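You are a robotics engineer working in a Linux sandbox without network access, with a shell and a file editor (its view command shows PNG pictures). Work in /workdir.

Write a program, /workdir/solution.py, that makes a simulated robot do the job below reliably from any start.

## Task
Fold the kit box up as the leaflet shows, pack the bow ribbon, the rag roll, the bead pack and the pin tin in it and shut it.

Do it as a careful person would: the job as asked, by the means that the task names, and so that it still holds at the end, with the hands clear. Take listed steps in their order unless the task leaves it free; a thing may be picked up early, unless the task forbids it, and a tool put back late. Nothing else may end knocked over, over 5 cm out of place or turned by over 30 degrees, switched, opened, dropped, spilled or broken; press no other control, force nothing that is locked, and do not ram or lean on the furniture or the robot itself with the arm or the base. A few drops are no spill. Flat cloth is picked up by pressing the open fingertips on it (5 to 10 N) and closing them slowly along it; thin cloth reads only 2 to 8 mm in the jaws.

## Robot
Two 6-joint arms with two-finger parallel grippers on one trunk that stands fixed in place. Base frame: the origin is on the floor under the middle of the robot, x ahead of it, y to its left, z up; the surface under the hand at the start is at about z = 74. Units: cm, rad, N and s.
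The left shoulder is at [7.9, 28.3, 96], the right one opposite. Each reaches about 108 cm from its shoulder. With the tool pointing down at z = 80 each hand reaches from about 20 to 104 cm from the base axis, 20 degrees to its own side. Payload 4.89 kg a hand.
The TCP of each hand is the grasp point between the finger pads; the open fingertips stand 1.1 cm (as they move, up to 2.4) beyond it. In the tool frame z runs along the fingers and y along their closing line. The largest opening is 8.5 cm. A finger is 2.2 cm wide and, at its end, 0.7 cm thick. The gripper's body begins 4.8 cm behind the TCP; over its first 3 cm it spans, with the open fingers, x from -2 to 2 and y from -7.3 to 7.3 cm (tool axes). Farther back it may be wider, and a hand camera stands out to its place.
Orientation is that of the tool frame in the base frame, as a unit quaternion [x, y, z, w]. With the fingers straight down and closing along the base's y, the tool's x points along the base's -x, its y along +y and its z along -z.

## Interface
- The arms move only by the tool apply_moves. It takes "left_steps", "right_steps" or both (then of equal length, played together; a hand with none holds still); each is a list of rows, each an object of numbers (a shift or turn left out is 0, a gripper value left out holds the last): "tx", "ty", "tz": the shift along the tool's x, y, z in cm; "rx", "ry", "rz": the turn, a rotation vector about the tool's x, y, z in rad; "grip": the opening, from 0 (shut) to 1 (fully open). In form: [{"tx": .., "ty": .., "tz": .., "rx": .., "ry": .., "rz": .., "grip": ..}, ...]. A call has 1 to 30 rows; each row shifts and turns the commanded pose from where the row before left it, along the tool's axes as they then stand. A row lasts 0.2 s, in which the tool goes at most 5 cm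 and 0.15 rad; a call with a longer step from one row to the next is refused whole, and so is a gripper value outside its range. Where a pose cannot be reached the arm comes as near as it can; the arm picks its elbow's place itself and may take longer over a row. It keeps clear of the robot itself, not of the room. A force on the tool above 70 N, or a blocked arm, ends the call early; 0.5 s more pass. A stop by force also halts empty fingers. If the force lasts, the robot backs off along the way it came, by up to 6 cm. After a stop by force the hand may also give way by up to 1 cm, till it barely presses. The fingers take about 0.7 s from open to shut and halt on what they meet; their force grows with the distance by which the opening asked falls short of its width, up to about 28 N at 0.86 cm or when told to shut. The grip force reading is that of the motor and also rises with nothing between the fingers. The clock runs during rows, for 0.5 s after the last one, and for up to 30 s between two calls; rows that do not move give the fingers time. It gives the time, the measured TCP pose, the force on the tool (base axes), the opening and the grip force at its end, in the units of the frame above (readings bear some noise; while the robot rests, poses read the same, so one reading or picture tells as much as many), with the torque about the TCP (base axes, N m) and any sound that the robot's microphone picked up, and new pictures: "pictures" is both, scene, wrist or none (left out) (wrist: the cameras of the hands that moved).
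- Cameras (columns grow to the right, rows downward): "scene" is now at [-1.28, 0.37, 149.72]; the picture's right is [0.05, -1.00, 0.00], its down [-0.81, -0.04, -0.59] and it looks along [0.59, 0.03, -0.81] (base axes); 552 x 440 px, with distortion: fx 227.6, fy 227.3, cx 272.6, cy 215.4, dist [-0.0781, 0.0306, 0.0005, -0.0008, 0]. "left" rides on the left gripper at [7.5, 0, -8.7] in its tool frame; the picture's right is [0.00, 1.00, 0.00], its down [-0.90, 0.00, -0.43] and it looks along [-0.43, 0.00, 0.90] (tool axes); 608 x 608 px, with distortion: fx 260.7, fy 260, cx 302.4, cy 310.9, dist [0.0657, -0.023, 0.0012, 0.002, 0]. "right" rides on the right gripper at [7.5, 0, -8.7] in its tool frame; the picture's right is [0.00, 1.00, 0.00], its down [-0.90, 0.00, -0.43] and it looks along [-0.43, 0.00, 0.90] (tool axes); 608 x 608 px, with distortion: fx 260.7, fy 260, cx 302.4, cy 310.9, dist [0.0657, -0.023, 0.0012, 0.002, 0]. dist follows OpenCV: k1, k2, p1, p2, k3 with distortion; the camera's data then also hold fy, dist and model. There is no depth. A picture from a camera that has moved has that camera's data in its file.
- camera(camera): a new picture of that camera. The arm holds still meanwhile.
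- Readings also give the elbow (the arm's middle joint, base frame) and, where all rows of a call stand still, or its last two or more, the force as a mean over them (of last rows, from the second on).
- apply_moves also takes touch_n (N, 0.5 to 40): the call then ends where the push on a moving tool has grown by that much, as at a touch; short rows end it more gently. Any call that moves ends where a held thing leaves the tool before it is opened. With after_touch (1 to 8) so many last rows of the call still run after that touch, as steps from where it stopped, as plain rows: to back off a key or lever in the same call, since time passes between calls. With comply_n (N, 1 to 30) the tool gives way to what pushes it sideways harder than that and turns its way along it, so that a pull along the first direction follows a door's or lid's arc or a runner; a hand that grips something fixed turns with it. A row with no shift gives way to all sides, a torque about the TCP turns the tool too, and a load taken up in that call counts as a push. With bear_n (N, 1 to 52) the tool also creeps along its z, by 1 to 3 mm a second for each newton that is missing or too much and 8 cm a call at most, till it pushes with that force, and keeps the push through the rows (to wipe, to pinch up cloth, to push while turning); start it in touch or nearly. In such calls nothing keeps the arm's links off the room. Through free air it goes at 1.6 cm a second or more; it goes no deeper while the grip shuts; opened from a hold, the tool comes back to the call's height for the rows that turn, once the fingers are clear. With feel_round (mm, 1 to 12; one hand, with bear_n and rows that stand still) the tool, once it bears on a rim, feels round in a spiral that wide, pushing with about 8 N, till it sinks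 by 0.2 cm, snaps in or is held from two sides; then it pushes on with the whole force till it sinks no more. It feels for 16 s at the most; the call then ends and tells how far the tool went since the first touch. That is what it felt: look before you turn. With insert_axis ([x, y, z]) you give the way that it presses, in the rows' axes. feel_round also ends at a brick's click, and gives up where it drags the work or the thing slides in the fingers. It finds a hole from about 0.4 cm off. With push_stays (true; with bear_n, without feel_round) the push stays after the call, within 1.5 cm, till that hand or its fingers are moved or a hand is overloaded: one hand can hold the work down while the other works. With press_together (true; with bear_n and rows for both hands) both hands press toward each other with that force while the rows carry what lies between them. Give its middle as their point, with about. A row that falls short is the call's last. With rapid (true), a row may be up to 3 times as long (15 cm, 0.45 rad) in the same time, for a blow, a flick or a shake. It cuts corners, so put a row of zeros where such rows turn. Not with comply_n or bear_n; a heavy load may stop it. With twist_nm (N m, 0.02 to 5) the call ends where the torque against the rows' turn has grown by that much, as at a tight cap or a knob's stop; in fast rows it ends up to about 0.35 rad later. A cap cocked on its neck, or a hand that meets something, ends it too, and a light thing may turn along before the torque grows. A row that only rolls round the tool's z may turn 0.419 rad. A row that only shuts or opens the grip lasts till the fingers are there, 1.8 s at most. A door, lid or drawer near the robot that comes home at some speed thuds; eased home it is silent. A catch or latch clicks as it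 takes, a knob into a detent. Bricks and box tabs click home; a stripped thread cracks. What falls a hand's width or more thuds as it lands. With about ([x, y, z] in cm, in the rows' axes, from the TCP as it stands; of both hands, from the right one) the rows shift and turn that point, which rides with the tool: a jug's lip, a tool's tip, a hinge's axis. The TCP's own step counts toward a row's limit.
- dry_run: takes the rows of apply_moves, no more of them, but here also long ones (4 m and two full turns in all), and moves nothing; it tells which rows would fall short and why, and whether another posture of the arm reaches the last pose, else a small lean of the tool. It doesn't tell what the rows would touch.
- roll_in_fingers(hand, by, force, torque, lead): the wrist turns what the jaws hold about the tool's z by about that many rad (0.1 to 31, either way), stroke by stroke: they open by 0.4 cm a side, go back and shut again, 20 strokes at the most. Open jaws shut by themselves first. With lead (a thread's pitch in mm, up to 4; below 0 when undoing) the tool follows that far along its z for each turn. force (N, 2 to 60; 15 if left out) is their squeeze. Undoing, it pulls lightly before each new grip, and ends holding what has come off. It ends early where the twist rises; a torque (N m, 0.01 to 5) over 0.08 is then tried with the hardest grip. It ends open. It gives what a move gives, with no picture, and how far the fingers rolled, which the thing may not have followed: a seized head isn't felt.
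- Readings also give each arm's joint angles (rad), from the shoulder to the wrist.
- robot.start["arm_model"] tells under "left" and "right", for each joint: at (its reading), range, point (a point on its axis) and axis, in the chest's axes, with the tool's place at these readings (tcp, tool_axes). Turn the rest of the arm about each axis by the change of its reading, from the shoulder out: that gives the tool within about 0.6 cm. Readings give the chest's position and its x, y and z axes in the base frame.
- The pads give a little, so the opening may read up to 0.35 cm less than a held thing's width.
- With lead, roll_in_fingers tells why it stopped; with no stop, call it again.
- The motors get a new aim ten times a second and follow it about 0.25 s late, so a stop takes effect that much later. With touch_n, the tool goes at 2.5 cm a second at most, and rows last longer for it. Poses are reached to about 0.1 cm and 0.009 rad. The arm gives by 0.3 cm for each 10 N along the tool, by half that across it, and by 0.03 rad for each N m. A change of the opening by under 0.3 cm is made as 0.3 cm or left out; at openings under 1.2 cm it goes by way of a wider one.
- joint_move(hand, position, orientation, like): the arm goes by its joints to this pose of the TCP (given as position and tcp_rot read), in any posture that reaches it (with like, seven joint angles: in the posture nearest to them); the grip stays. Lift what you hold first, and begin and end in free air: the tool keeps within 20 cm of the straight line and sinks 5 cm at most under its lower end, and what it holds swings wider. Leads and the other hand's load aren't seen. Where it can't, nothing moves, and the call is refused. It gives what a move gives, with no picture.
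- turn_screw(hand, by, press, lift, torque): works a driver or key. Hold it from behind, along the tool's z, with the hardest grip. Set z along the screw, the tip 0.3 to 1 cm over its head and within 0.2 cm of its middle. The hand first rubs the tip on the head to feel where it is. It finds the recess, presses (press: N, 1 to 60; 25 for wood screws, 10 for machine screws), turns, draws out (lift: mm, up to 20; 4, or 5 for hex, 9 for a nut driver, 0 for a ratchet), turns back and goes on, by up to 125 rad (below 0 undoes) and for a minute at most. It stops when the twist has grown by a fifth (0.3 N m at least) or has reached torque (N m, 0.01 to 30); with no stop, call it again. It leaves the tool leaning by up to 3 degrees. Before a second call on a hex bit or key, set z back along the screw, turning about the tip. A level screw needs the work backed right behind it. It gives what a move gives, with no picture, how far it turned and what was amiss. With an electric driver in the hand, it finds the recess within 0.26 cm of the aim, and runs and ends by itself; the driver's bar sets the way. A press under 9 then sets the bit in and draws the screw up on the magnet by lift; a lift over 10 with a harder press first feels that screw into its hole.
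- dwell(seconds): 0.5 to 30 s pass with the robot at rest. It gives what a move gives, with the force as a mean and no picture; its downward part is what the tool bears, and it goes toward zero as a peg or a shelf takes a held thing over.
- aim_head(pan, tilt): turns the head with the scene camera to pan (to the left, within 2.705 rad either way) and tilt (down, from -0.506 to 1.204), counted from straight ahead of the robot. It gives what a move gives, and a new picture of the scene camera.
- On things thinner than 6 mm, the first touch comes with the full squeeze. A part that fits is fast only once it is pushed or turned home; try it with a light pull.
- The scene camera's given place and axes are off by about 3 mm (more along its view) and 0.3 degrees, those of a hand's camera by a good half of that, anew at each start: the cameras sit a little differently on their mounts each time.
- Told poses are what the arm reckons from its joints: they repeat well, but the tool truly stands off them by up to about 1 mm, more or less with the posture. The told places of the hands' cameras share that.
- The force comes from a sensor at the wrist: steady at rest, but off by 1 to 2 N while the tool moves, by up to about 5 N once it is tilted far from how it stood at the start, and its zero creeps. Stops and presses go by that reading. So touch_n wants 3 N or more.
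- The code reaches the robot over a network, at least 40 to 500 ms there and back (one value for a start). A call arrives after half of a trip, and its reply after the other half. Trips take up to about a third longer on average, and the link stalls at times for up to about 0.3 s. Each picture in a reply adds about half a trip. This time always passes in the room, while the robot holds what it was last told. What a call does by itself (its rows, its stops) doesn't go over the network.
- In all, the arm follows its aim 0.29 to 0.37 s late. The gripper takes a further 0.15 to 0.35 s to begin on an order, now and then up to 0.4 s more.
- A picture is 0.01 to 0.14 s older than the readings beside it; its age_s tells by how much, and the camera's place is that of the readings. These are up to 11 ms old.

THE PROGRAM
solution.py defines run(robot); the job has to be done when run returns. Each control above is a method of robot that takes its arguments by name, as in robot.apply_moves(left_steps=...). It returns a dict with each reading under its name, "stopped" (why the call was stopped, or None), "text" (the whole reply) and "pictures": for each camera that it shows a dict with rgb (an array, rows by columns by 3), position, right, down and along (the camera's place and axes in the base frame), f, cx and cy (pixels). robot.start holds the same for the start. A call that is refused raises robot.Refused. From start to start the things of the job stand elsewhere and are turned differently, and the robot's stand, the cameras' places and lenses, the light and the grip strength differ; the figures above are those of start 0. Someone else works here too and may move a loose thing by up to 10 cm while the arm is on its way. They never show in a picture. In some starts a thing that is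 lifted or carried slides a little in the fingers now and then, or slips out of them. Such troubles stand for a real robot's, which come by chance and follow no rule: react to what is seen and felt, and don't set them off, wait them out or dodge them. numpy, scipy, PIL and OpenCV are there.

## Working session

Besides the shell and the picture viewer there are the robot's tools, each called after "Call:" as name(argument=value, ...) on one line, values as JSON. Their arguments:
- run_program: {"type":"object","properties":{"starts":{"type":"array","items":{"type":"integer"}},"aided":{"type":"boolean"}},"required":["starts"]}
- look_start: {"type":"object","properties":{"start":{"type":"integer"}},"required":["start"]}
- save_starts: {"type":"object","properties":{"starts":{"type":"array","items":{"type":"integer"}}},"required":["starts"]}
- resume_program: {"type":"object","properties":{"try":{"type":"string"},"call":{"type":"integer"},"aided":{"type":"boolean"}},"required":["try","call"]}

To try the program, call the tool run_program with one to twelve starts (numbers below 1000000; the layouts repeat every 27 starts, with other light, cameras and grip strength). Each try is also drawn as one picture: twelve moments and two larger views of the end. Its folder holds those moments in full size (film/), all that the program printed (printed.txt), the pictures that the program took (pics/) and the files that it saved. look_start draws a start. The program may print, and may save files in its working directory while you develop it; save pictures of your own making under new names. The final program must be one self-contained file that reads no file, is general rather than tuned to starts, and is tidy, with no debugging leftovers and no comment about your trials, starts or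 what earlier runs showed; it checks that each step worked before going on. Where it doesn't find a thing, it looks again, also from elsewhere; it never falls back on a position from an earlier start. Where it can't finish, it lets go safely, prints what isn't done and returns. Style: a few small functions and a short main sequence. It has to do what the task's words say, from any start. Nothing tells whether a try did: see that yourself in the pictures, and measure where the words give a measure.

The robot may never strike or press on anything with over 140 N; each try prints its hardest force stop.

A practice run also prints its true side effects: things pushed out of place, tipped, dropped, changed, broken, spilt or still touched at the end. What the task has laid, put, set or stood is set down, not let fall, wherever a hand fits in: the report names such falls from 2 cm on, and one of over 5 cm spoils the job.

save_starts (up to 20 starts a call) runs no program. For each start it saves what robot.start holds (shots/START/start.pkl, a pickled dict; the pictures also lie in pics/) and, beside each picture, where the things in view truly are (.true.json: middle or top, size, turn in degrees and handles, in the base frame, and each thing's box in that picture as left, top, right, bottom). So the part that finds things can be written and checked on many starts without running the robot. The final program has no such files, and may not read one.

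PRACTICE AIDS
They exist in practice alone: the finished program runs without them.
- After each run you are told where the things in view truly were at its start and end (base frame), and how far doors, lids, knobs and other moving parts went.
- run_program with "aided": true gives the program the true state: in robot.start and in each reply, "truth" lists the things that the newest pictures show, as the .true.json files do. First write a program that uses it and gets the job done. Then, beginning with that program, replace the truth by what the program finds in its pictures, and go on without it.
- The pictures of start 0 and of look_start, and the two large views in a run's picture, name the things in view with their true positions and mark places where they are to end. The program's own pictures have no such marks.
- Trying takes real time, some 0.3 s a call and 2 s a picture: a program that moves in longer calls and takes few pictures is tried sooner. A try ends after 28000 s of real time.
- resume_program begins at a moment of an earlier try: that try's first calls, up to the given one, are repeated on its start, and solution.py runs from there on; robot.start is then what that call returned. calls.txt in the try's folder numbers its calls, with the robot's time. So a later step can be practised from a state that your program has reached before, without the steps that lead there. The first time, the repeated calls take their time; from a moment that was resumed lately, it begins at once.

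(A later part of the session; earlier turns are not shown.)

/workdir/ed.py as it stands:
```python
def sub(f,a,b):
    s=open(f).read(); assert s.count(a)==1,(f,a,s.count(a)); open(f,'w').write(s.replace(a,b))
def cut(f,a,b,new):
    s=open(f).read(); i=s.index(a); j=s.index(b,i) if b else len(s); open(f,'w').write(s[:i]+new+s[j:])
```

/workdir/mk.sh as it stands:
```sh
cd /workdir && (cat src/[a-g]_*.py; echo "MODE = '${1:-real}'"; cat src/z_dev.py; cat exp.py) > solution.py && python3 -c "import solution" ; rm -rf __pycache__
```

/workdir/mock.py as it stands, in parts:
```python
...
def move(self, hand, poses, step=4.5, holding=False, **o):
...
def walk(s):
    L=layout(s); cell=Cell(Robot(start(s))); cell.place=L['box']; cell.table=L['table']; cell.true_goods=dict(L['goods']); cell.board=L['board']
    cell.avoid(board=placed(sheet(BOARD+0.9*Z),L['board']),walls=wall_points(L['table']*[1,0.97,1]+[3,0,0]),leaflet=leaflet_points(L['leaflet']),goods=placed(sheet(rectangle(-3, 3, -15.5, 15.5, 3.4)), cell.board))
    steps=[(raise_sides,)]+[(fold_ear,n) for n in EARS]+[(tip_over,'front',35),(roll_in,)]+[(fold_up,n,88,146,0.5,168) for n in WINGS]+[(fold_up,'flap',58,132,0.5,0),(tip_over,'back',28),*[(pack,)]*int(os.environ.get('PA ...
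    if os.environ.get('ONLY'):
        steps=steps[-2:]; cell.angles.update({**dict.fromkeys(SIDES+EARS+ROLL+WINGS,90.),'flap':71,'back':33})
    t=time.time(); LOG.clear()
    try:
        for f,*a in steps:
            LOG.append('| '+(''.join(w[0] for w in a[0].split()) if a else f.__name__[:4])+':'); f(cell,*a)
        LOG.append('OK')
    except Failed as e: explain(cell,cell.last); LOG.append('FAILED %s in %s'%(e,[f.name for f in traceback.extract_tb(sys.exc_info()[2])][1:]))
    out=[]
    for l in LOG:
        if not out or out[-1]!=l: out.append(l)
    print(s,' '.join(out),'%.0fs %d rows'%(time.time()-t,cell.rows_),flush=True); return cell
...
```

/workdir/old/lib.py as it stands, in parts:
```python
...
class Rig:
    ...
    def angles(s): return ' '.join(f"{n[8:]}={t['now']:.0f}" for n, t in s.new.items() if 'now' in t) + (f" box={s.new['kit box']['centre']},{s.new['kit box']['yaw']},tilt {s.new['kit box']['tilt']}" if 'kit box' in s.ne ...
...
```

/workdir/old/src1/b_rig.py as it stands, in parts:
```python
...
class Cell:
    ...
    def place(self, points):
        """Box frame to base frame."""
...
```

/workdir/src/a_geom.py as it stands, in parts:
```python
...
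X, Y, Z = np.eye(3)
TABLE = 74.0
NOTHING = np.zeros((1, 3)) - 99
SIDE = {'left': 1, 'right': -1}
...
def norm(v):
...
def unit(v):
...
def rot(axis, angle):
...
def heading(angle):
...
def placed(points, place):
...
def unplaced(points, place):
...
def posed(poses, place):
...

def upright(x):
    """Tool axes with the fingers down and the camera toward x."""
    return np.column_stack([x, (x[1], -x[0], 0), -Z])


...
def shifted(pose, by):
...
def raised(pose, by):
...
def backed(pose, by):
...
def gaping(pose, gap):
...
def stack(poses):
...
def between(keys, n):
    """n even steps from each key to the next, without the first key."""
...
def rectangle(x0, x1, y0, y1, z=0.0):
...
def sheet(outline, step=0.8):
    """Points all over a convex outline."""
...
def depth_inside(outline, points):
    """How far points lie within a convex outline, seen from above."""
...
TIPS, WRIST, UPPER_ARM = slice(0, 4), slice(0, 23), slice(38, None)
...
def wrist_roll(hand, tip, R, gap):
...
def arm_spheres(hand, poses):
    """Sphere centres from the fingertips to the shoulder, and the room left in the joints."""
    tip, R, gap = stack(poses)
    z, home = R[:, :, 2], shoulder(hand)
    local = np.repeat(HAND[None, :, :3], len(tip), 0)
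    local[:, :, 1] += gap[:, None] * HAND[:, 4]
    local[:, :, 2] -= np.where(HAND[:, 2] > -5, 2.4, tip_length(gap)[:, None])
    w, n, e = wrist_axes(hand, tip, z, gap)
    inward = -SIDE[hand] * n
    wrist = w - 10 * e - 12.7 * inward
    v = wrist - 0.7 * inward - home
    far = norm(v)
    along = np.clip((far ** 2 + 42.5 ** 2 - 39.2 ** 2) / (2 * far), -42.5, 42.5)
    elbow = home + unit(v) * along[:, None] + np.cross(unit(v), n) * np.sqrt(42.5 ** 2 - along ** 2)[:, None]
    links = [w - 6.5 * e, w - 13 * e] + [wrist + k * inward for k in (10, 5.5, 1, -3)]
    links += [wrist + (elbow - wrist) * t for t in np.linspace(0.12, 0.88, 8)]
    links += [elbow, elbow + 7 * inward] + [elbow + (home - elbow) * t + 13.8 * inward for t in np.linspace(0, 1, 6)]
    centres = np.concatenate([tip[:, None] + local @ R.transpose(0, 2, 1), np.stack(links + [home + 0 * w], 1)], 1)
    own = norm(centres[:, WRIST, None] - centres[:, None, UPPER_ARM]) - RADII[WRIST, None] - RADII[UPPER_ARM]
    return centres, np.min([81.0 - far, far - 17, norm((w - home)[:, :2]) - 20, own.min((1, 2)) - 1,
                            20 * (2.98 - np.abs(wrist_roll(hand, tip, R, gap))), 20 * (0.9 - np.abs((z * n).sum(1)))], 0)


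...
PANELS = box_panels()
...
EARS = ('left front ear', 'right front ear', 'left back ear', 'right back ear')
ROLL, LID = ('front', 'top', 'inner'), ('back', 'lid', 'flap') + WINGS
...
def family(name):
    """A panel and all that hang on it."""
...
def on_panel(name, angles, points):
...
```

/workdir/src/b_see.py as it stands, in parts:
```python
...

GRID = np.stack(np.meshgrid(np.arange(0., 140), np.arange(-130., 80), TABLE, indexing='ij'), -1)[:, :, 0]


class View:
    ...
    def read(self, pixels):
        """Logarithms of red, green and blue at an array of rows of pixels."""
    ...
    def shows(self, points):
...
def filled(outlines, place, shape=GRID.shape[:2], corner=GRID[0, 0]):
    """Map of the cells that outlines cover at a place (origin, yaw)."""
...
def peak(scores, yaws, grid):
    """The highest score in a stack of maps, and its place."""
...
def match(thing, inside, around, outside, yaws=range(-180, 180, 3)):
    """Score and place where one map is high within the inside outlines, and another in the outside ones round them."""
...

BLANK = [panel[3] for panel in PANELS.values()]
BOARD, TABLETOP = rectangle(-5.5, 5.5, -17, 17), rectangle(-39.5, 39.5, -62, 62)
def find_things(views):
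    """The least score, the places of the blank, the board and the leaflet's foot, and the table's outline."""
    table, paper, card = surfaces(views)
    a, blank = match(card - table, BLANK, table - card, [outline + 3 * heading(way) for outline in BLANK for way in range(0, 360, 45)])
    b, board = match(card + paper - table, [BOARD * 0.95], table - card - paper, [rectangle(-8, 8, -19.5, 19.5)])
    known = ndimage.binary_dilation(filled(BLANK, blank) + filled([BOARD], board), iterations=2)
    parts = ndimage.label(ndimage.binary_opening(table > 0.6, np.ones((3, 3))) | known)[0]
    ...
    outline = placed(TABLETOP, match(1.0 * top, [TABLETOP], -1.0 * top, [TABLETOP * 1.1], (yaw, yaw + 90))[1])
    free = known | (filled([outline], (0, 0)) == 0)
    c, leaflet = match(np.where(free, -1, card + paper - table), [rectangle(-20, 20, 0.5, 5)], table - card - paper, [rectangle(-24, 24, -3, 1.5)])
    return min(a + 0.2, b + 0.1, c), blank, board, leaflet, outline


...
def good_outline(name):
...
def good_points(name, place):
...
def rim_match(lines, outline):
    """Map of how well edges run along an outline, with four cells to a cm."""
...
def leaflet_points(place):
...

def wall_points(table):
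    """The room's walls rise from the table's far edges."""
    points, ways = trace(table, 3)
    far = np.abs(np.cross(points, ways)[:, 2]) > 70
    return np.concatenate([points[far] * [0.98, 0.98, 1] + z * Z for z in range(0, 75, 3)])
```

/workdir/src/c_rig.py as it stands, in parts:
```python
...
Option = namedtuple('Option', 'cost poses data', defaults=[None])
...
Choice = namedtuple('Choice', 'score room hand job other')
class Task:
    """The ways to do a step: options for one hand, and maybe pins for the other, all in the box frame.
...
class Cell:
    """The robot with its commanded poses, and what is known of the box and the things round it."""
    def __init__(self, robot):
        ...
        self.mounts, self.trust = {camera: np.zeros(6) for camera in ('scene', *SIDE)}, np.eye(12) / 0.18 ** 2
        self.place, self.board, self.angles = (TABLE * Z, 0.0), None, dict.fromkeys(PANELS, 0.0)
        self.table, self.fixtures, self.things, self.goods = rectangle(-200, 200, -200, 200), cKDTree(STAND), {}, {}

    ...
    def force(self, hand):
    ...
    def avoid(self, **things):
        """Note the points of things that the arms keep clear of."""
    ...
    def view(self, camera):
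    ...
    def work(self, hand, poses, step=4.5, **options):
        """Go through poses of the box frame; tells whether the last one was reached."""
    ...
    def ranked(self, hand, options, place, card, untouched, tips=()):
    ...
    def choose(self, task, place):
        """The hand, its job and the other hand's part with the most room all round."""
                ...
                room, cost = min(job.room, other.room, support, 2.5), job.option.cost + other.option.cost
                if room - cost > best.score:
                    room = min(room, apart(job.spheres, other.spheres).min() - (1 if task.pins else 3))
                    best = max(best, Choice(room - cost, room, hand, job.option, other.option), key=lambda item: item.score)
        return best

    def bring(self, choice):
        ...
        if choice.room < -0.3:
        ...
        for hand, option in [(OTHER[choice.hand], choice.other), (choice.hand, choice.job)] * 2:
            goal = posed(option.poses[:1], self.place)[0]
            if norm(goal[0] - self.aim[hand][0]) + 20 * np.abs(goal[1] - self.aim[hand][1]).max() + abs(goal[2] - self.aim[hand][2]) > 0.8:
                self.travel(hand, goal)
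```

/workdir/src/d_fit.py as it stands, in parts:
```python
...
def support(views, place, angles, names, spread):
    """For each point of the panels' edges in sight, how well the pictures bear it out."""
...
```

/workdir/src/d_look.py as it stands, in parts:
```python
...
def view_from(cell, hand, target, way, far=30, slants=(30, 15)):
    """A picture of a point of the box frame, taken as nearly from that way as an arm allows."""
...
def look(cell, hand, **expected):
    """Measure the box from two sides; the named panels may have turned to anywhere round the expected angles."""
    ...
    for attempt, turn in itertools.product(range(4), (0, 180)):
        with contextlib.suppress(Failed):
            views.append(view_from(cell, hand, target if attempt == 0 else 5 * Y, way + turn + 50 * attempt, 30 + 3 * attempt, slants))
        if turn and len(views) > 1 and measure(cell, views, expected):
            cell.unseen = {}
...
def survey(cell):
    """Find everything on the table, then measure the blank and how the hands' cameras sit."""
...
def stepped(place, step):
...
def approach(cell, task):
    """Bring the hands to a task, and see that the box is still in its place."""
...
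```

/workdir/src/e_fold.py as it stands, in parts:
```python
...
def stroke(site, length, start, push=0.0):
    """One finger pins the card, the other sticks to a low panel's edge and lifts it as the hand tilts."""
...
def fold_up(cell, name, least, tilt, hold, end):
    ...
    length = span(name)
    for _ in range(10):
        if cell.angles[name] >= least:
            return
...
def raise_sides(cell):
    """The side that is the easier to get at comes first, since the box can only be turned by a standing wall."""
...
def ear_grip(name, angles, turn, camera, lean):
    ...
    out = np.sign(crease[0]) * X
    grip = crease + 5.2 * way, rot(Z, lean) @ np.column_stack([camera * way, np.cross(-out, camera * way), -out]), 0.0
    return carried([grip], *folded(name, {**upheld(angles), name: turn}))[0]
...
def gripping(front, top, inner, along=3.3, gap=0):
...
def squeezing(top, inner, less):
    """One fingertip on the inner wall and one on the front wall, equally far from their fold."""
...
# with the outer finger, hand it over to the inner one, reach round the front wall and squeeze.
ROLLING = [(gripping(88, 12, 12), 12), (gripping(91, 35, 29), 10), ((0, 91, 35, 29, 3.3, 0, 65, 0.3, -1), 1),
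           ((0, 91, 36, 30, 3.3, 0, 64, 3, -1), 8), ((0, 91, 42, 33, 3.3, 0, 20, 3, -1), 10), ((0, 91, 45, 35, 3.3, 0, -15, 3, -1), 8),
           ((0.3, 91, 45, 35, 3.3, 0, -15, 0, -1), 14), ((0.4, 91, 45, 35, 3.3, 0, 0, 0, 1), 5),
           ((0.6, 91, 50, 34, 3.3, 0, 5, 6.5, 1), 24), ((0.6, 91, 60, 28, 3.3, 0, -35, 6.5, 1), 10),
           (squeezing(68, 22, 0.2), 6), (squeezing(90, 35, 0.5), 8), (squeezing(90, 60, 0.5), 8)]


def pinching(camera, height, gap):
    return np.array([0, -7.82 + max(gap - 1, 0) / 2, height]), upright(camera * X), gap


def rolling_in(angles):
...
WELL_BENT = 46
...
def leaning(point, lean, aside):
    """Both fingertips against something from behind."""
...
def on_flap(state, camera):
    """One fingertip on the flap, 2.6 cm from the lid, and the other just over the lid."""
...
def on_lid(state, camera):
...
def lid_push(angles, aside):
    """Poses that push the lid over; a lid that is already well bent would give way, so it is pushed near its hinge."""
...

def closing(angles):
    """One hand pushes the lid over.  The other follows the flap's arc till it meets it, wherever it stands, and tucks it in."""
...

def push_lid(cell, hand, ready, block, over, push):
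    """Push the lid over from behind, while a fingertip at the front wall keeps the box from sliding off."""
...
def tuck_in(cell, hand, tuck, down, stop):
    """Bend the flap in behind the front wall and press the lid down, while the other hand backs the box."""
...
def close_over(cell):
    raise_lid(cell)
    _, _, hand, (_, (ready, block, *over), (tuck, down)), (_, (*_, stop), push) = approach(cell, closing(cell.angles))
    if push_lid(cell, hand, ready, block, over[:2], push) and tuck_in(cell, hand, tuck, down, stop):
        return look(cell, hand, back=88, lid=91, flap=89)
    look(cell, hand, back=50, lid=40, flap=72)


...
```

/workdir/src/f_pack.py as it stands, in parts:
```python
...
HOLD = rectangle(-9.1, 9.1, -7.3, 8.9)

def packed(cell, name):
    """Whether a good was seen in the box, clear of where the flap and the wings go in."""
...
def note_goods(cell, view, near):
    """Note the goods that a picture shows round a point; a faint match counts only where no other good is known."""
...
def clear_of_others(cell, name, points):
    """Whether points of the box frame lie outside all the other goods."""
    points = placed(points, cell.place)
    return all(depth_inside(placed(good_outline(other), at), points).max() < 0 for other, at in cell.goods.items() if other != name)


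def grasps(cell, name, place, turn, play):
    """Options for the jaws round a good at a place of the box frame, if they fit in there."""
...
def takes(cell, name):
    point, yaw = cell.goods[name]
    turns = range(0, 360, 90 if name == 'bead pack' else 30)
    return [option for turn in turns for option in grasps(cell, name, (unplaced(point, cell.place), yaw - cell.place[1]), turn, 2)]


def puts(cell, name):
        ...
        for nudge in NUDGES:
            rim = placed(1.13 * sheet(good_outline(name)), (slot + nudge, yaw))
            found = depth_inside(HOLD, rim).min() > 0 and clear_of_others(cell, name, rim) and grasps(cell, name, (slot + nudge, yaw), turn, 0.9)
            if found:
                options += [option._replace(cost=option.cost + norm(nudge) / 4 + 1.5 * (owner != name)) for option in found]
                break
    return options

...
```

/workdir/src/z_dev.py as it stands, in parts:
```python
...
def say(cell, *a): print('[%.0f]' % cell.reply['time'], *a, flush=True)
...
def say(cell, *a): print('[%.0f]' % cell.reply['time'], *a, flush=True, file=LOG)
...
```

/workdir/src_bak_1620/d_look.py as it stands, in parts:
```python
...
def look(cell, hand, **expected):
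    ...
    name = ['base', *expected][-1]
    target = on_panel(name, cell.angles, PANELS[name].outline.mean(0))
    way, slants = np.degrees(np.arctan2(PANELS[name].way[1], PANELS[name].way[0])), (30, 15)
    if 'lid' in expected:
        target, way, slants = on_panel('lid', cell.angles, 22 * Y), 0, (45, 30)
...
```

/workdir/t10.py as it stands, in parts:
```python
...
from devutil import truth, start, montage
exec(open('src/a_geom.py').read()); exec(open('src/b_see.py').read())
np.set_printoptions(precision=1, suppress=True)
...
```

```bash
cd /workdir; cp src_bak_103/a_geom.py src_bak_103/b_see.py src/; python3 - <<'E'
from ed import *
cut('src/b_see.py','def wall_points(table):',None,'''def wall_points(table):
    """The room's walls rise from the table's far edges; a shaded wall can pass for table, so its size is bounded."""
    corners = np.c_[cv2.boxPoints(cv2.minAreaRect(np.float32(table[:, :2]))), np.zeros(4)]
    near, after, _, before = np.roll(corners, -norm(corners).argmin(), 0)
    sides = sorted((after - near, before - near), key=norm)
    short, long = (unit(side) * (min(norm(side), most) - 2) for side, most in zip(sides, TABLE_SIZE))
    foot = between([near + short, near + short + long, near + long], 40)
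    return np.concatenate([foot + z * Z for z in range(75, 150, 3)])
''')
sub('src/a_geom.py','TABLE = 74.0\n','TABLE, TABLE_SIZE = 74.0, (80, 125)\n')
sub('src/e_fold.py','''    for _ in range(10):
        if cell.angles[name] >= least:''','''    for _ in range(18):
        if cell.angles[name] >= least:''')
E
sed -i "s/walls=wall_points(L\['table'\]\*\[1,0.97,1\]+\[3,0,0\])/walls=wall_points(L['table'])/" mock.py; grep -c "wall_points(L\['table'\])" mock.py
(python3 mock.py $(seq 0 2 26) > mockA.txt 2>&1 &) ; (python3 mock.py $(seq 1 2 26) > mockB.txt 2>&1 &) ; cat src/[a-g]_*.py | awk '{ if (length($0) > 130) n++ ; if (length($0) > 120) m++ } END {print n, m, NR}'; cat src/[a-g]_*.py | awk 'length($0) > 130 {print length($0)": "$0}'
```

```text
1
19 48 1668
135:     a, blank = match(card - table, BLANK, table - card, [outline + 3 * heading(way) for outline in BLANK for way in range(0, 360, 45)])
147:     c, leaflet = match(np.where(free, -1, card + paper - table), [rectangle(-20, 20, 0.5, 5)], table - card - paper, [rectangle(-24, 24, -3, 1.5)])
135:     slopes = ndimage.gaussian_filter(values, (0, 0.7, 0.7), (0, 1, 0)) + 1j * ndimage.gaussian_filter(values, (0, 0.7, 0.7), (0, 0, 1))
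135:         return spheres, np.min([joints, things.min(1), 3 * walls.min(1), 3 * (heights - sizes)[:, TIPS.stop:].min(1), brink.min(1)], 0)
139:             if norm(goal[0] - self.aim[hand][0]) + 20 * np.abs(goal[1] - self.aim[hand][1]).max() + abs(goal[2] - self.aim[hand][2]) > 0.8:
133:     around = [(origin + (x, y, 0), yaw + turn) for x, y, turn in itertools.product(range(-16, 17, 4), range(-16, 17, 4), (-9, 0, 9))]
135:             views.append(view_from(cell, hand, target if attempt == 0 else 5 * Y, way + turn + 50 * attempt, 30 + 3 * attempt, slants))
132:     near = [view_from(cell, hand, (0, y, 0), way, 34, (20, 35, 50)) for hand in SIDE for y, way in ((-4, 0), (-10, 270), (14, 180))]
131:         grip = R @ (crease + 2.9 * way + 7.5 * ahead) + t, R @ np.column_stack([camera * Y, np.cross(-way, camera * Y), -way]), 0.0
135:     """state: the box's drift, the three creases, distance along the inner wall, lift off it, lean, gap, finger (-1 outer, 1 inner)."""
135:            ((0, 91, 36, 30, 3.3, 0, 64, 3, -1), 8), ((0, 91, 42, 33, 3.3, 0, 20, 3, -1), 10), ((0, 91, 45, 35, 3.3, 0, -15, 3, -1), 8),
142:         keys = [(back, total, 15, 0)] + [key for key in ((62, 90, 14.5, 0), (88, 128, 14.3, 0), (90, 138, 12, 10), end) if key[1] > total + 5]
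146:     tuck = [(145, np.clip(angles['flap'] - 6, 50, 64), 12, 0.9), (158, 70, 15, 0.3), (158, 93, 22, 0.3), (159, 118, 30, 0.3), (168, 118, 30, 0.3)]
137:         down = [on_lid(state, camera) for state in between([(168, 30, poses[-1][2]), (171, 16, 4.8), (175, 8, 5.2), (181.5, 8, 5.2)], 7)]
133:         way = [backed(block, 8), block, raised(backed(block, 8), 6), backed(poses[0], 5)] + poses + down[-1:] + [raised(down[-1], 7)]
132:     return all(depth_inside(placed(good_outline(other), at), points).max() < 0 for other, at in cell.goods.items() if other != name)
131:     return [option for turn in turns for option in grasps(cell, name, (unplaced(point, cell.place), yaw - cell.place[1]), turn, 2)]
145:             found = depth_inside(HOLD, rim).min() > 0 and clear_of_others(cell, name, rim) and grasps(cell, name, (slot + nudge, yaw), turn, 0.9)
139:     able = {hand: {rated.option.data for rated in cell.ranked(hand, options, cell.place, card, card) if rated.room > 0.3} for hand in SIDE}
```

```bash
cd /workdir; awk 'length($0) > 120 && length($0) <= 130 {print FILENAME":"FNR": "$0}' src/[a-g]_*.py
```

```text
src/a_geom.py:199:                             20 * (2.98 - np.abs(wrist_roll(hand, tip, R, gap))), 20 * (0.9 - np.abs((z * n).sum(1)))], 0)
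src/b_see.py:33:         return cv2.remap(self.colour, pixels.astype(np.float32), None, cv2.INTER_LINEAR, borderMode=cv2.BORDER_REPLICATE)
src/b_see.py:73:         return colour @ np.array([[1, 0, -1], [-0.5, 1, -0.5], [1 / 3] * 3]).T, view.shows(grid) & near & (colour.max(2) > 3.6)
src/b_see.py:136: GOODS = {'bow ribbon': (5.4, 5.4, 2.5), 'rag roll': (5.2, 5.2, 2.6), 'bead pack': (4.4, 6.0, 2.4), 'pin tin': (5.0, 5.0, 2.2)}
src/b_see.py:166:     grid = np.stack(np.meshgrid(*[np.arange(-24, 24, 0.25) + middle for middle in near[:2]], TABLE, indexing='ij'), -1)[:, :, 0]
src/b_see.py:177:         found[name] = peak([weight * rim_match(lines, placed(good_outline(name), (0, yaw))) for yaw in yaws], yaws, grid)
src/c_rig.py:36:         self.robot, self.reply, self.dice, self.unseen, self.clicks = robot, robot.start, np.random.default_rng(0), {}, 0
src/c_rig.py:132:                 stops[1:1] = [shifted(direct[round(t * (len(direct) - 1))], lift + dice.normal(0, spread / 2, 3) * [1, 1, 0])
src/c_rig.py:147:         nearby = [shifted(self.aim[other], by + 12 * SIDE[other] * k * Y) for k in (1, 0) for by in (8 * Z, 18 * Z, 10 * (X + Z))]
src/c_rig.py:184:                     best = max(best, Choice(room - cost, room, hand, job.option, other.option), key=lambda item: item.score)
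src/d_fit.py:6:     """Points on both rims of a panel's cut edges, each with its direction and the normals of the faces that meet there."""
src/d_fit.py:39:     owners, mates = (np.concatenate([[list(PANELS).index(part[k])] * len(part[2]) for part in parts]).astype(int) for k in (0, 1))
src/d_fit.py:82:     """The angles with one crease bent; the inner wall shares its bend with the top strip, and a bent lid keeps its slope."""
src/d_fit.py:93:     return max(trials, key=lambda trial: (support(views, place, trial[1], family(name), spread) - 0.45).sum() - trial[0])[1]
src/d_fit.py:98:     bends = np.arange(-30 if name in EARS else -3, 100 if name in ROLL + LID[:2] else 125, 1.5 if name in LID[:2] else 3)
src/d_fit.py:148:             if name in expected and name not in pair or name in EARS and name in moved and angles[PANELS[name].parent] > 45:
src/d_look.py:32:     target, way = on_panel(name, cell.angles, PANELS[name].outline.mean(0)), np.degrees(np.arctan2(*PANELS[name].way[1::-1]))
src/d_look.py:48:     cell.avoid(board=placed(sheet(BOARD + 0.9 * Z), cell.board), leaflet=leaflet_points(leaflet), walls=wall_points(cell.table),
src/d_look.py:80:         grip = crease + 3 * way + y * Y, rot(Z, lean) @ np.column_stack([camera * Y, np.cross(-way, camera * Y), -way]), 0.0
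src/d_look.py:86:         jobs.append(Option(cost, [raised(gaping(grip, gap), 7), grip, path[-1], raised(gaping(path[-1], gap), 7)], path))
src/d_look.py:133:                 score = min(score, cell.choose(task, stepped(cell.place, step)).room - cost) if score > best[0] else score
src/e_fold.py:378:     """One hand pushes the lid over.  The other follows the flap's arc till it meets it, wherever it stands, and tucks it in."""
src/f_pack.py:12:     return name in cell.goods and depth_inside(HOLD, unplaced(placed(good_outline(name), cell.goods[name]), cell.place)).min() > 0
src/f_pack.py:16:     cell.avoid(goods=np.concatenate([NOTHING] + [good_points(name, place) for name, place in cell.goods.items() if name != but]))
src/f_pack.py:34:     for spot in [*first, cell.board[0], cell.place[0], middle] + [spot for spot in around if depth_inside(cell.table, spot) > 0]:
src/f_pack.py:38:             note_goods(cell, view_from(cell, hand, unplaced(spot, cell.place) * [1, 1, 0] + 3 * Z, 0, 32, (8, 25, 40)), spot)
src/f_pack.py:77:                 options += [option._replace(cost=option.cost + norm(nudge) / 4 + 1.5 * (owner != name)) for option in found]
src/f_pack.py:93:     jobs = [Option(take.cost + put.cost, take.poses + put.poses, take.data[1]) for take, put in pairs if take.data == put.data]
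src/f_pack.py:109:     """Set a good into the box, if a last look shows it where it was; gives the hand and where the good should now be."""
```

```bash
cd /workdir; cp -r src src_pre_tidy; python3 - <<'E'
from ed import *
f='src/a_geom.py'
sub(f,'''    return centres, np.min([81.0 - far, far - 17, norm((w - home)[:, :2]) - 20, own.min((1, 2)) - 1,
                            20 * (2.98 - np.abs(wrist_roll(hand, tip, R, gap))), 20 * (0.9 - np.abs((z * n).sum(1)))], 0)
''','''    reach = [81.0 - far, far - 17, norm((w - home)[:, :2]) - 20, own.min((1, 2)) - 1]
    twist = [20 * (2.98 - np.abs(wrist_roll(hand, tip, R, gap))), 20 * (0.9 - np.abs((z * n).sum(1)))]
    return centres, np.min(reach + twist, 0)
''')
f='src/b_see.py'
sub(f,'''        return cv2.remap(self.colour, pixels.astype(np.float32), None, cv2.INTER_LINEAR, borderMode=cv2.BORDER_REPLICATE)
''','''        return cv2.remap(self.colour, np.float32(pixels), None, cv2.INTER_LINEAR, borderMode=cv2.BORDER_REPLICATE)
''')
sub(f,'''        return colour @ np.array([[1, 0, -1], [-0.5, 1, -0.5], [1 / 3] * 3]).T, view.shows(grid) & near & (colour.max(2) > 3.6)
''','''        mixes = np.array([[1, 0, -1], [-0.5, 1, -0.5], [1 / 3] * 3])
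        return colour @ mixes.T, view.shows(grid) & near & (colour.max(2) > 3.6)
''')
sub(f,'''    a, blank = match(card - table, BLANK, table - card, [outline + 3 * heading(way) for outline in BLANK for way in range(0, 360, 45)])
    b, board = match(card + paper - table, [BOARD * 0.95], table - card - paper, [rectangle(-8, 8, -19.5, 19.5)])
''','''    covered, margin = card + paper - table, [outline + 3 * heading(way) for outline in BLANK for way in range(0, 360, 45)]
    a, blank = match(card - table, BLANK, table - card, margin)
    b, board = match(covered, [BOARD * 0.95], -covered, [rectangle(-8, 8, -19.5, 19.5)])
'''.replace('''    covered, margin = card + paper - table, [outline + 3 * heading(way) for outline in BLANK for way in range(0, 360, 45)]
''','''    covered = card + paper - table
    margin = [outline + 3 * heading(way) for outline in BLANK for way in range(0, 360, 45)]
'''))
sub(f,'''    free = known | (filled([outline], (0, 0)) == 0)
    c, leaflet = match(np.where(free, -1, card + paper - table), [rectangle(-20, 20, 0.5, 5)], table - card - paper, [rectangle(-24, 24, -3, 1.5)])
''','''    rest = np.where(known | (filled([outline], (0, 0)) == 0), -1, covered)
    c, leaflet = match(rest, [rectangle(-20, 20, 0.5, 5)], -covered, [rectangle(-24, 24, -3, 1.5)])
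''')
sub(f,'''GOODS = {'bow ribbon': (5.4, 5.4, 2.5), 'rag roll': (5.2, 5.2, 2.6), 'bead pack': (4.4, 6.0, 2.4), 'pin tin': (5.0, 5.0, 2.2)}
''','''GOODS = {'bow ribbon': (5.4, 5.4, 2.5), 'rag roll': (5.2, 5.2, 2.6),
         'bead pack': (4.4, 6.0, 2.4), 'pin tin': (5.0, 5.0, 2.2)}
''')
sub(f,'''    slopes = ndimage.gaussian_filter(values, (0, 0.7, 0.7), (0, 1, 0)) + 1j * ndimage.gaussian_filter(values, (0, 0.7, 0.7), (0, 0, 1))
''','''    along_x, along_y = (ndimage.gaussian_filter(values, (0, 0.7, 0.7), order) for order in ((0, 1, 0), (0, 0, 1)))
    slopes = along_x + 1j * along_y
''')
sub(f,'''    grid = np.stack(np.meshgrid(*[np.arange(-24, 24, 0.25) + middle for middle in near[:2]], TABLE, indexing='ij'), -1)[:, :, 0]
''','''    grid = table_grid(*(np.arange(-24, 24, 0.25) + middle for middle in near[:2]))
''')
sub(f,'''GRID = np.stack(np.meshgrid(np.arange(0., 140), np.arange(-130., 80), TABLE, indexing='ij'), -1)[:, :, 0]
''','''def table_grid(xs, ys):
    return np.stack(np.meshgrid(xs, ys, TABLE, indexing='ij'), -1)[:, :, 0]


GRID = table_grid(np.arange(0., 140), np.arange(-130., 80))
''')
sub(f,'''        found[name] = peak([weight * rim_match(lines, placed(good_outline(name), (0, yaw))) for yaw in yaws], yaws, grid)
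''','''        scores = [weight * rim_match(lines, placed(good_outline(name), (0, yaw))) for yaw in yaws]
        found[name] = peak(scores, yaws, grid)
''')
sub(f,"BLANK = [panel[3] for panel in PANELS.values()]","BLANK = [panel.outline for panel in PANELS.values()]")
f='src/c_rig.py'
sub(f,'''        self.robot, self.reply, self.dice, self.unseen, self.clicks = robot, robot.start, np.random.default_rng(0), {}, 0
''','''        self.robot, self.reply, self.dice, self.clicks = robot, robot.start, np.random.default_rng(0), 0
''')
sub(f,'''        self.place, self.board, self.angles = (TABLE * Z, 0.0), None, dict.fromkeys(PANELS, 0.0)
''','''        self.place, self.board, self.angles, self.unseen = (TABLE * Z, 0.0), None, dict.fromkeys(PANELS, 0.0), {}
''')
sub(f,'''        return spheres, np.min([joints, things.min(1), 3 * walls.min(1), 3 * (heights - sizes)[:, TIPS.stop:].min(1), brink.min(1)], 0)
''','''        above = (heights - sizes)[:, TIPS.stop:]
        return spheres, np.c_[joints, things, 3 * walls, 3 * above, brink].min(1)
''')
sub(f,'''                stops[1:1] = [shifted(direct[round(t * (len(direct) - 1))], lift + dice.normal(0, spread / 2, 3) * [1, 1, 0])
                              for t in at]
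''','''                vias = [direct[round(t * (len(direct) - 1))] for t in at]
                stops[1:1] = [shifted(via, lift + dice.normal(0, spread / 2, 3) * [1, 1, 0]) for via in vias]
''')
sub(f,'''        nearby = [shifted(self.aim[other], by + 12 * SIDE[other] * k * Y) for k in (1, 0) for by in (8 * Z, 18 * Z, 10 * (X + Z))]
''','''        nearby = [shifted(self.aim[other], by + out * SIDE[other] * Y)
                  for out in (12, 0) for by in (8 * Z, 18 * Z, 10 * (X + Z))]
''')
sub(f,'''                    best = max(best, Choice(room - cost, room, hand, job.option, other.option), key=lambda item: item.score)
''','''                    if room - cost > best.score:
                        best = Choice(room - cost, room, hand, job.option, other.option)
''')
sub(f,'''            goal = posed(option.poses[:1], self.place)[0]
            if norm(goal[0] - self.aim[hand][0]) + 20 * np.abs(goal[1] - self.aim[hand][1]).max() + abs(goal[2] - self.aim[hand][2]) > 0.8:
''','''            goal = posed(option.poses[:1], self.place)[0]
            shift, turn, gap = (wanted - now for wanted, now in zip(goal, self.aim[hand]))
            if norm(shift) + 20 * np.abs(turn).max() + abs(gap) > 0.8:
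''')
f='src/d_fit.py'
sub(f,'''    """Points on both rims of a panel's cut edges, each with its direction and the normals of the faces that meet there."""''',
 '''    """Points on both rims of a panel's cut edges, each with its direction and the normals of its two faces."""''')
sub(f,'''    owners, mates = (np.concatenate([[list(PANELS).index(part[k])] * len(part[2]) for part in parts]).astype(int) for k in (0, 1))
''','''    counts = [len(flat) for _, _, flat in parts]
    owners, mates = (np.repeat([list(PANELS).index(part[k]) for part in parts], counts) for k in (0, 1))
''')
sub(f,'''    """The angles with one crease bent; the inner wall shares its bend with the top strip, and a bent lid keeps its slope."""''',
 '''    """The angles with one crease bent; the top strip bends as the inner wall does, and a bent lid keeps its slope."""''')
sub(f,'''    return max(trials, key=lambda trial: (support(views, place, trial[1], family(name), spread) - 0.45).sum() - trial[0])[1]
''','''    scores = [(support(views, place, angles, family(name), spread) - 0.45).sum() - cost for cost, angles in trials]
    return trials[np.argmax(scores)][1]
''')
sub(f,'''    bends = np.arange(-30 if name in EARS else -3, 100 if name in ROLL + LID[:2] else 125, 1.5 if name in LID[:2] else 3)
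''','''    least, most = -30 if name in EARS else -3, 100 if name in ROLL + LID[:2] else 125
    bends = np.arange(least, most, 1.5 if name in LID[:2] else 3)
''')
sub(f,'''            if name in expected and name not in pair or name in EARS and name in moved and angles[PANELS[name].parent] > 45:
''','''            taken_along = name in EARS and name in moved and angles[PANELS[name].parent] > 45
            if taken_along or name in expected and name not in pair:
''')
sub(f,'''    around = [(origin + (x, y, 0), yaw + turn) for x, y, turn in itertools.product(range(-16, 17, 4), range(-16, 17, 4), (-9, 0, 9))]
''','''    shifts = range(-16, 17, 4)
    around = [(origin + (x, y, 0), yaw + turn) for x, y, turn in itertools.product(shifts, shifts, (-9, 0, 9))]
''')
f='src/d_look.py'
sub(f,'''    target, way = on_panel(name, cell.angles, PANELS[name].outline.mean(0)), np.degrees(np.arctan2(*PANELS[name].way[1::-1]))
''','''    target = on_panel(name, cell.angles, PANELS[name].outline.mean(0))
    way = np.degrees(np.arctan2(*PANELS[name].way[1::-1]))
''')
sub(f,'''        with contextlib.suppress(Failed):
            views.append(view_from(cell, hand, target if attempt == 0 else 5 * Y, way + turn + 50 * attempt, 30 + 3 * attempt, slants))
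''','''        point = 5 * Y if attempt else target
        with contextlib.suppress(Failed):
            views.append(view_from(cell, hand, point, way + turn + 50 * attempt, 30 + 3 * attempt, slants))
''')
sub(f,'''    cell.avoid(board=placed(sheet(BOARD + 0.9 * Z), cell.board), leaflet=leaflet_points(leaflet), walls=wall_points(cell.table),
               goods=placed(sheet(rectangle(-3, 3, -15.5, 15.5, 3.4)), cell.board))
''','''    cell.avoid(board=placed(sheet(BOARD + 0.9 * Z), cell.board), leaflet=leaflet_points(leaflet),
               walls=wall_points(cell.table), goods=placed(sheet(rectangle(-3, 3, -15.5, 15.5, 3.4)), cell.board))
''')
sub(f,'''    near = [view_from(cell, hand, (0, y, 0), way, 34, (20, 35, 50)) for hand in SIDE for y, way in ((-4, 0), (-10, 270), (14, 180))]
''','''    near = [view_from(cell, hand, (0, y, 0), way, 34, (20, 35, 50))
            for hand in SIDE for y, way in ((-4, 0), (-10, 270), (14, 180))]
''')
sub(f,'''        grip = crease + 3 * way + y * Y, rot(Z, lean) @ np.column_stack([camera * Y, np.cross(-way, camera * Y), -way]), 0.0
''','''        grip = crease + 3 * way + y * Y, rot(Z, lean) @ pointing(-way, camera * Y), 0.0
''')
sub(f,'''        jobs.append(Option(cost, [raised(gaping(grip, gap), 7), grip, path[-1], raised(gaping(path[-1], gap), 7)], path))
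''','''        above, clear = (raised(gaping(pose, gap), 7) for pose in (grip, path[-1]))
        jobs.append(Option(cost, [above, grip, path[-1], clear], path))
''')
sub(f,'''                score = min(score, cell.choose(task, stepped(cell.place, step)).room - cost) if score > best[0] else score
''','''                if score > best[0]:
                    score = min(score, cell.choose(task, stepped(cell.place, step)).room - cost)
''')
sub('src/a_geom.py','''def upright(x):
    """Tool axes with the fingers down and the camera toward x."""
    return np.column_stack([x, (x[1], -x[0], 0), -Z])
''','''def pointing(z, x):
    """Tool axes with the fingers along z and the camera toward x."""
    return np.column_stack([x, np.cross(z, x), z])


def upright(x):
    return pointing(-Z, x)
''')
f='src/e_fold.py'
sub(f,'''rot(Z, lean) @ np.column_stack([camera * way, np.cross(-out, camera * way), -out]), 0.0''','''rot(Z, lean) @ pointing(-out, camera * way), 0.0''')
sub(f,'''R @ np.column_stack([camera * Y, np.cross(-way, camera * Y), -way]), 0.0''','''R @ pointing(-way, camera * Y), 0.0''')
sub(f,'''    """state: the box's drift, the three creases, distance along the inner wall, lift off it, lean, gap, finger (-1 outer, 1 inner)."""
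''','''    """A fingertip on the inner wall.

    The state holds the box's drift, the three creases, the tip's distance along that wall and its lift off it,
    the hand's lean, its opening, and the finger (-1 outer, 1 inner, 0 both).
    """
''')
cut(f,'ROLLING = [','\n\n\ndef pinching','''ROLLING = [(gripping(88, 12, 12), 12), (gripping(91, 35, 29), 10),
           ((0, 91, 35, 29, 3.3, 0, 65, 0.3, -1), 1), ((0, 91, 36, 30, 3.3, 0, 64, 3, -1), 8),
           ((0, 91, 42, 33, 3.3, 0, 20, 3, -1), 10), ((0, 91, 45, 35, 3.3, 0, -15, 3, -1), 8),
           ((0.3, 91, 45, 35, 3.3, 0, -15, 0, -1), 14), ((0.4, 91, 45, 35, 3.3, 0, 0, 0, 1), 5),
           ((0.6, 91, 50, 34, 3.3, 0, 5, 6.5, 1), 24), ((0.6, 91, 60, 28, 3.3, 0, -35, 6.5, 1), 10),
           (squeezing(68, 22, 0.2), 6), (squeezing(90, 35, 0.5), 8), (squeezing(90, 60, 0.5), 8)]''')
sub(f,'''        keys = [(back, total, 15, 0)] + [key for key in ((62, 90, 14.5, 0), (88, 128, 14.3, 0), (90, 138, 12, 10), end) if key[1] > total + 5]
''','''        keys = (62, 90, 14.5, 0), (88, 128, 14.3, 0), (90, 138, 12, 10), end
        keys = [(back, total, 15, 0)] + [key for key in keys if key[1] > total + 5]
''')
cut(f,'def closing(angles):','def push_lid(','''def tucking(angles, camera):
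    """The option of following the flap's arc till a fingertip meets it, wherever it stands, and tucking it in."""
    states = [(145, np.clip(angles['flap'] - 6, 50, 64), 12, 0.9), (158, 70, 15, 0.3), (158, 93, 22, 0.3),
              (159, 118, 30, 0.3), (168, 118, 30, 0.3)]
    tuck = [on_flap(state, camera) for state in states[:1] + between(states, 7)]
    states = [(168, 30, tuck[-1][2]), (171, 16, 4.8), (175, 8, 5.2), (181.5, 8, 5.2)]
    down = [on_lid(state, camera) for state in between(states, 7)]
    block = np.array([0, -10.1, 3.5]), rot(X, 45 if angles['lid'] > WELL_BENT else 30) @ upright(camera * X), 0.0
    lead_in = [backed(block, 8), block, raised(backed(block, 8), 6), backed(tuck[0], 5)]
    return Option(0, lead_in + tuck[::7] + [down[-1], raised(down[-1], 7)], (tuck, down))


def closing(angles):
    """One hand pushes the lid over and then backs the box, while the other tucks the flap in."""
    pins = []
    for aside in (0, 2.5, -2.5):
        push, stop = lid_push(angles, aside), leaning(np.array([0, 9.35, 4.3]), 15, aside)
        first = shifted(push[0], 1.5 * Y)
        pins.append(Option(abs(aside) / 5, [backed(first, 6), first, push[-1], stop], [first] + push))
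    return Task(angles, [tucking(angles, camera) for camera in (1, -1)], pins, touched=ROLL, held=LID)


''')
sub(f,'''    _, _, hand, (_, (ready, block, *over), (tuck, down)), (_, (*_, stop), push) = approach(cell, closing(cell.angles))
    if push_lid(cell, hand, ready, block, over[:2], push) and tuck_in(cell, hand, tuck, down, stop):
        return look(cell, hand, back=88, lid=91, flap=89)
    look(cell, hand, back=50, lid=40, flap=72)
''','''    _, _, hand, job, rear = approach(cell, closing(cell.angles))
    ready, block, *over = job.poses[:4]
    if push_lid(cell, hand, ready, block, over, rear.data) and tuck_in(cell, hand, *job.data, rear.poses[-1]):
        look(cell, hand, back=88, lid=91, flap=89)
    else:
        look(cell, hand, back=50, lid=40, flap=72)
''')
f='src/f_pack.py'
sub(f,'''    return name in cell.goods and depth_inside(HOLD, unplaced(placed(good_outline(name), cell.goods[name]), cell.place)).min() > 0
''','''    return name in cell.goods and depth_inside(HOLD, rim_in_box(cell, name)).min() > 0
''')
sub(f,'''def packed(cell, name):''','''def rim_in_box(cell, name):
    return unplaced(placed(good_outline(name), cell.goods[name]), cell.place)


def packed(cell, name):''')
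sub(f,'''    cell.avoid(goods=np.concatenate([NOTHING] + [good_points(name, place) for name, place in cell.goods.items() if name != but]))
''','''    points = [good_points(name, place) for name, place in cell.goods.items() if name != but]
    cell.avoid(goods=np.concatenate([NOTHING] + points))
''')
sub(f,'''    for spot in [*first, cell.board[0], cell.place[0], middle] + [spot for spot in around if depth_inside(cell.table, spot) > 0]:
''','''    around = [spot for spot in around if depth_inside(cell.table, spot) > 0]
    for spot in [*first, cell.board[0], cell.place[0], middle, *around]:
''')
sub(f,'''        try:
            note_goods(cell, view_from(cell, hand, unplaced(spot, cell.place) * [1, 1, 0] + 3 * Z, 0, 32, (8, 25, 40)), spot)
        except Failed:
            continue
''','''        target = unplaced(spot, cell.place) * [1, 1, 0] + 3 * Z
        with contextlib.suppress(Failed):
            note_goods(cell, view_from(cell, hand, target, 0, 32, (8, 25, 40)), spot)
''')
sub(f,'''    points = placed(points, cell.place)
    return all(depth_inside(placed(good_outline(other), at), points).max() < 0 for other, at in cell.goods.items() if other != name)
''','''    return all(depth_inside(rim_in_box(cell, other), points).max() < 0 for other in cell.goods if other != name)
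''')
sub(f,'''    turns = range(0, 360, 90 if name == 'bead pack' else 30)
    return [option for turn in turns for option in grasps(cell, name, (unplaced(point, cell.place), yaw - cell.place[1]), turn, 2)]
''','''    place, turns = (unplaced(point, cell.place), yaw - cell.place[1]), range(0, 360, 90 if name == 'bead pack' else 30)
    return [option for turn in turns for option in grasps(cell, name, place, turn, 2)]
''')
sub(f,'''            rim = placed(1.13 * sheet(good_outline(name)), (slot + nudge, yaw))
            found = depth_inside(HOLD, rim).min() > 0 and clear_of_others(cell, name, rim) and grasps(cell, name, (slot + nudge, yaw), turn, 0.9)
            if found:
                options += [option._replace(cost=option.cost + norm(nudge) / 4 + 1.5 * (owner != name)) for option in found]
                break
''','''            place, cost = (slot + nudge, yaw), norm(nudge) / 4 + 1.5 * (owner != name)
            top = placed(1.13 * sheet(good_outline(name)), place)
            fits = depth_inside(HOLD, top).min() > 0 and clear_of_others(cell, name, top)
            found = grasps(cell, name, place, turn, 0.9) if fits else []
            options += [option._replace(cost=option.cost + cost) for option in found]
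            if found:
                break
''')
sub(f,'''    able = {hand: {rated.option.data for rated in cell.ranked(hand, options, cell.place, card, card) if rated.room > 0.3} for hand in SIDE}
''','''    ranks = {hand: cell.ranked(hand, options, cell.place, card, card) for hand in SIDE}
    able = {hand: {rated.option.data for rated in ranks[hand] if rated.room > 0.3} for hand in SIDE}
''')
sub(f,'''    jobs = [Option(take.cost + put.cost, take.poses + put.poses, take.data[1]) for take, put in pairs if take.data == put.data]
    return Task(cell.angles, jobs)
''','''    return Task(cell.angles, [Option(take.cost + put.cost, take.poses + put.poses, take.data[1])
                              for take, put in pairs if take.data == put.data])
''')
sub(f,'''    """Set a good into the box, if a last look shows it where it was; gives the hand and where the good should now be."""''',
'''    """Set a good into the box if a last look shows it where it was; gives the hand and where the good should be."""''')
E
awk 'length($0) > 120 {print FILENAME":"FNR": "$0}' src/[a-g]_*.py; cat src/[a-g]_*.py > /tmp/final.py; python3 -m pyflakes /tmp/final.py 2>&1 | head; python3 -c "exec(open('/tmp/final.py').read())"; cat mockA.txt mockB.txt | awk '{print $1, $(NF-3), $(NF-2), $(NF-1)}' | tr '\n' ';'
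```

```text
python3.13: No module named pyflakes
0 OK 21s 5215;2 OK 13s 5003;4 OK 51s 5089;1 OK 13s 4789;3 OK 16s 5390;5 OK 48s 5599;
```

```bash
cd /workdir; cat > exp.py <<'E'
def lift_edge(cell, hand, site, length, start):
    first = stroke(site, length, start)[0]
    idle = cell.force(hand)[2]
    cell.work(hand, [raised(first, z) for z in (3, 1.2, 0.5, 0.2, -0.1, -0.4, -0.7, -0.9)], step=2)
    F = [cell.force(hand)[2]]
    push = 0.9 * np.clip(24 / max(cell.force(hand)[2], 1), 0.7, 1.7)
    poses = stroke(site, length, start, push)[1:]; G = []
    for part in (poses[:8], poses[8:18], poses[18:]):
        cell.work(hand, part); F.append(cell.force(hand)[2]); G.append((cell.reply[hand + '_finger_gap'] - part[-1][2], cell.reply[hand + '_finger_force']))
    say(cell, 'STROKE start %.0f lean %.0f idle %.0f push %.2f' % (start, np.degrees(np.arcsin(first[1][2, 0])), idle, push), np.array(F), np.array(G).T.ravel())
    tip, R, _ = cell.aim[hand]
    cell.move(hand, [(tip + push * Z, R, 8.5)] * 4 + posed([raised(first, 7)], cell.place))
class Enough(Exception): pass
def bend_over(*a): raise Enough
def run(robot):
    cell = Cell(robot); survey(cell)
    try: raise_sides(cell)
    except Enough: pass
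E
sh mk.sh real; sleep 200; cat mockA.txt mockB.txt | awk '{print $1, $(NF-3), $(NF-2), $(NF-1)}' | tr '\n' ';'; grep -o '![a-z_]* j[-0-9.]* a[-0-9.]* f[-0-9.]*' mockA.txt mockB.txt | head
```

```text
0 OK 21s 5215;2 OK 13s 5003;4 OK 51s 5089;6 OK 55s 5113;8 OK 18s 5303;10 OK 23s 5483;12 OK 14s 4625;14 OK 15s 5528;16 OK 57s 5675;18 OK 51s 5276;1 OK 13s 4789;3 OK 16s 5390;5 OK 48s 5599;7 OK 56s 5406;9 OK 47s 5731;11 OK 57s 5646;13 OK 22s 5228;15 OK 21s 5207;17 OK 20s 5125;mockB.txt:!bend_over j0.9 a33.8 f-0.3
mockB.txt:!bend_over j0.9 a34.0 f-0.3
```

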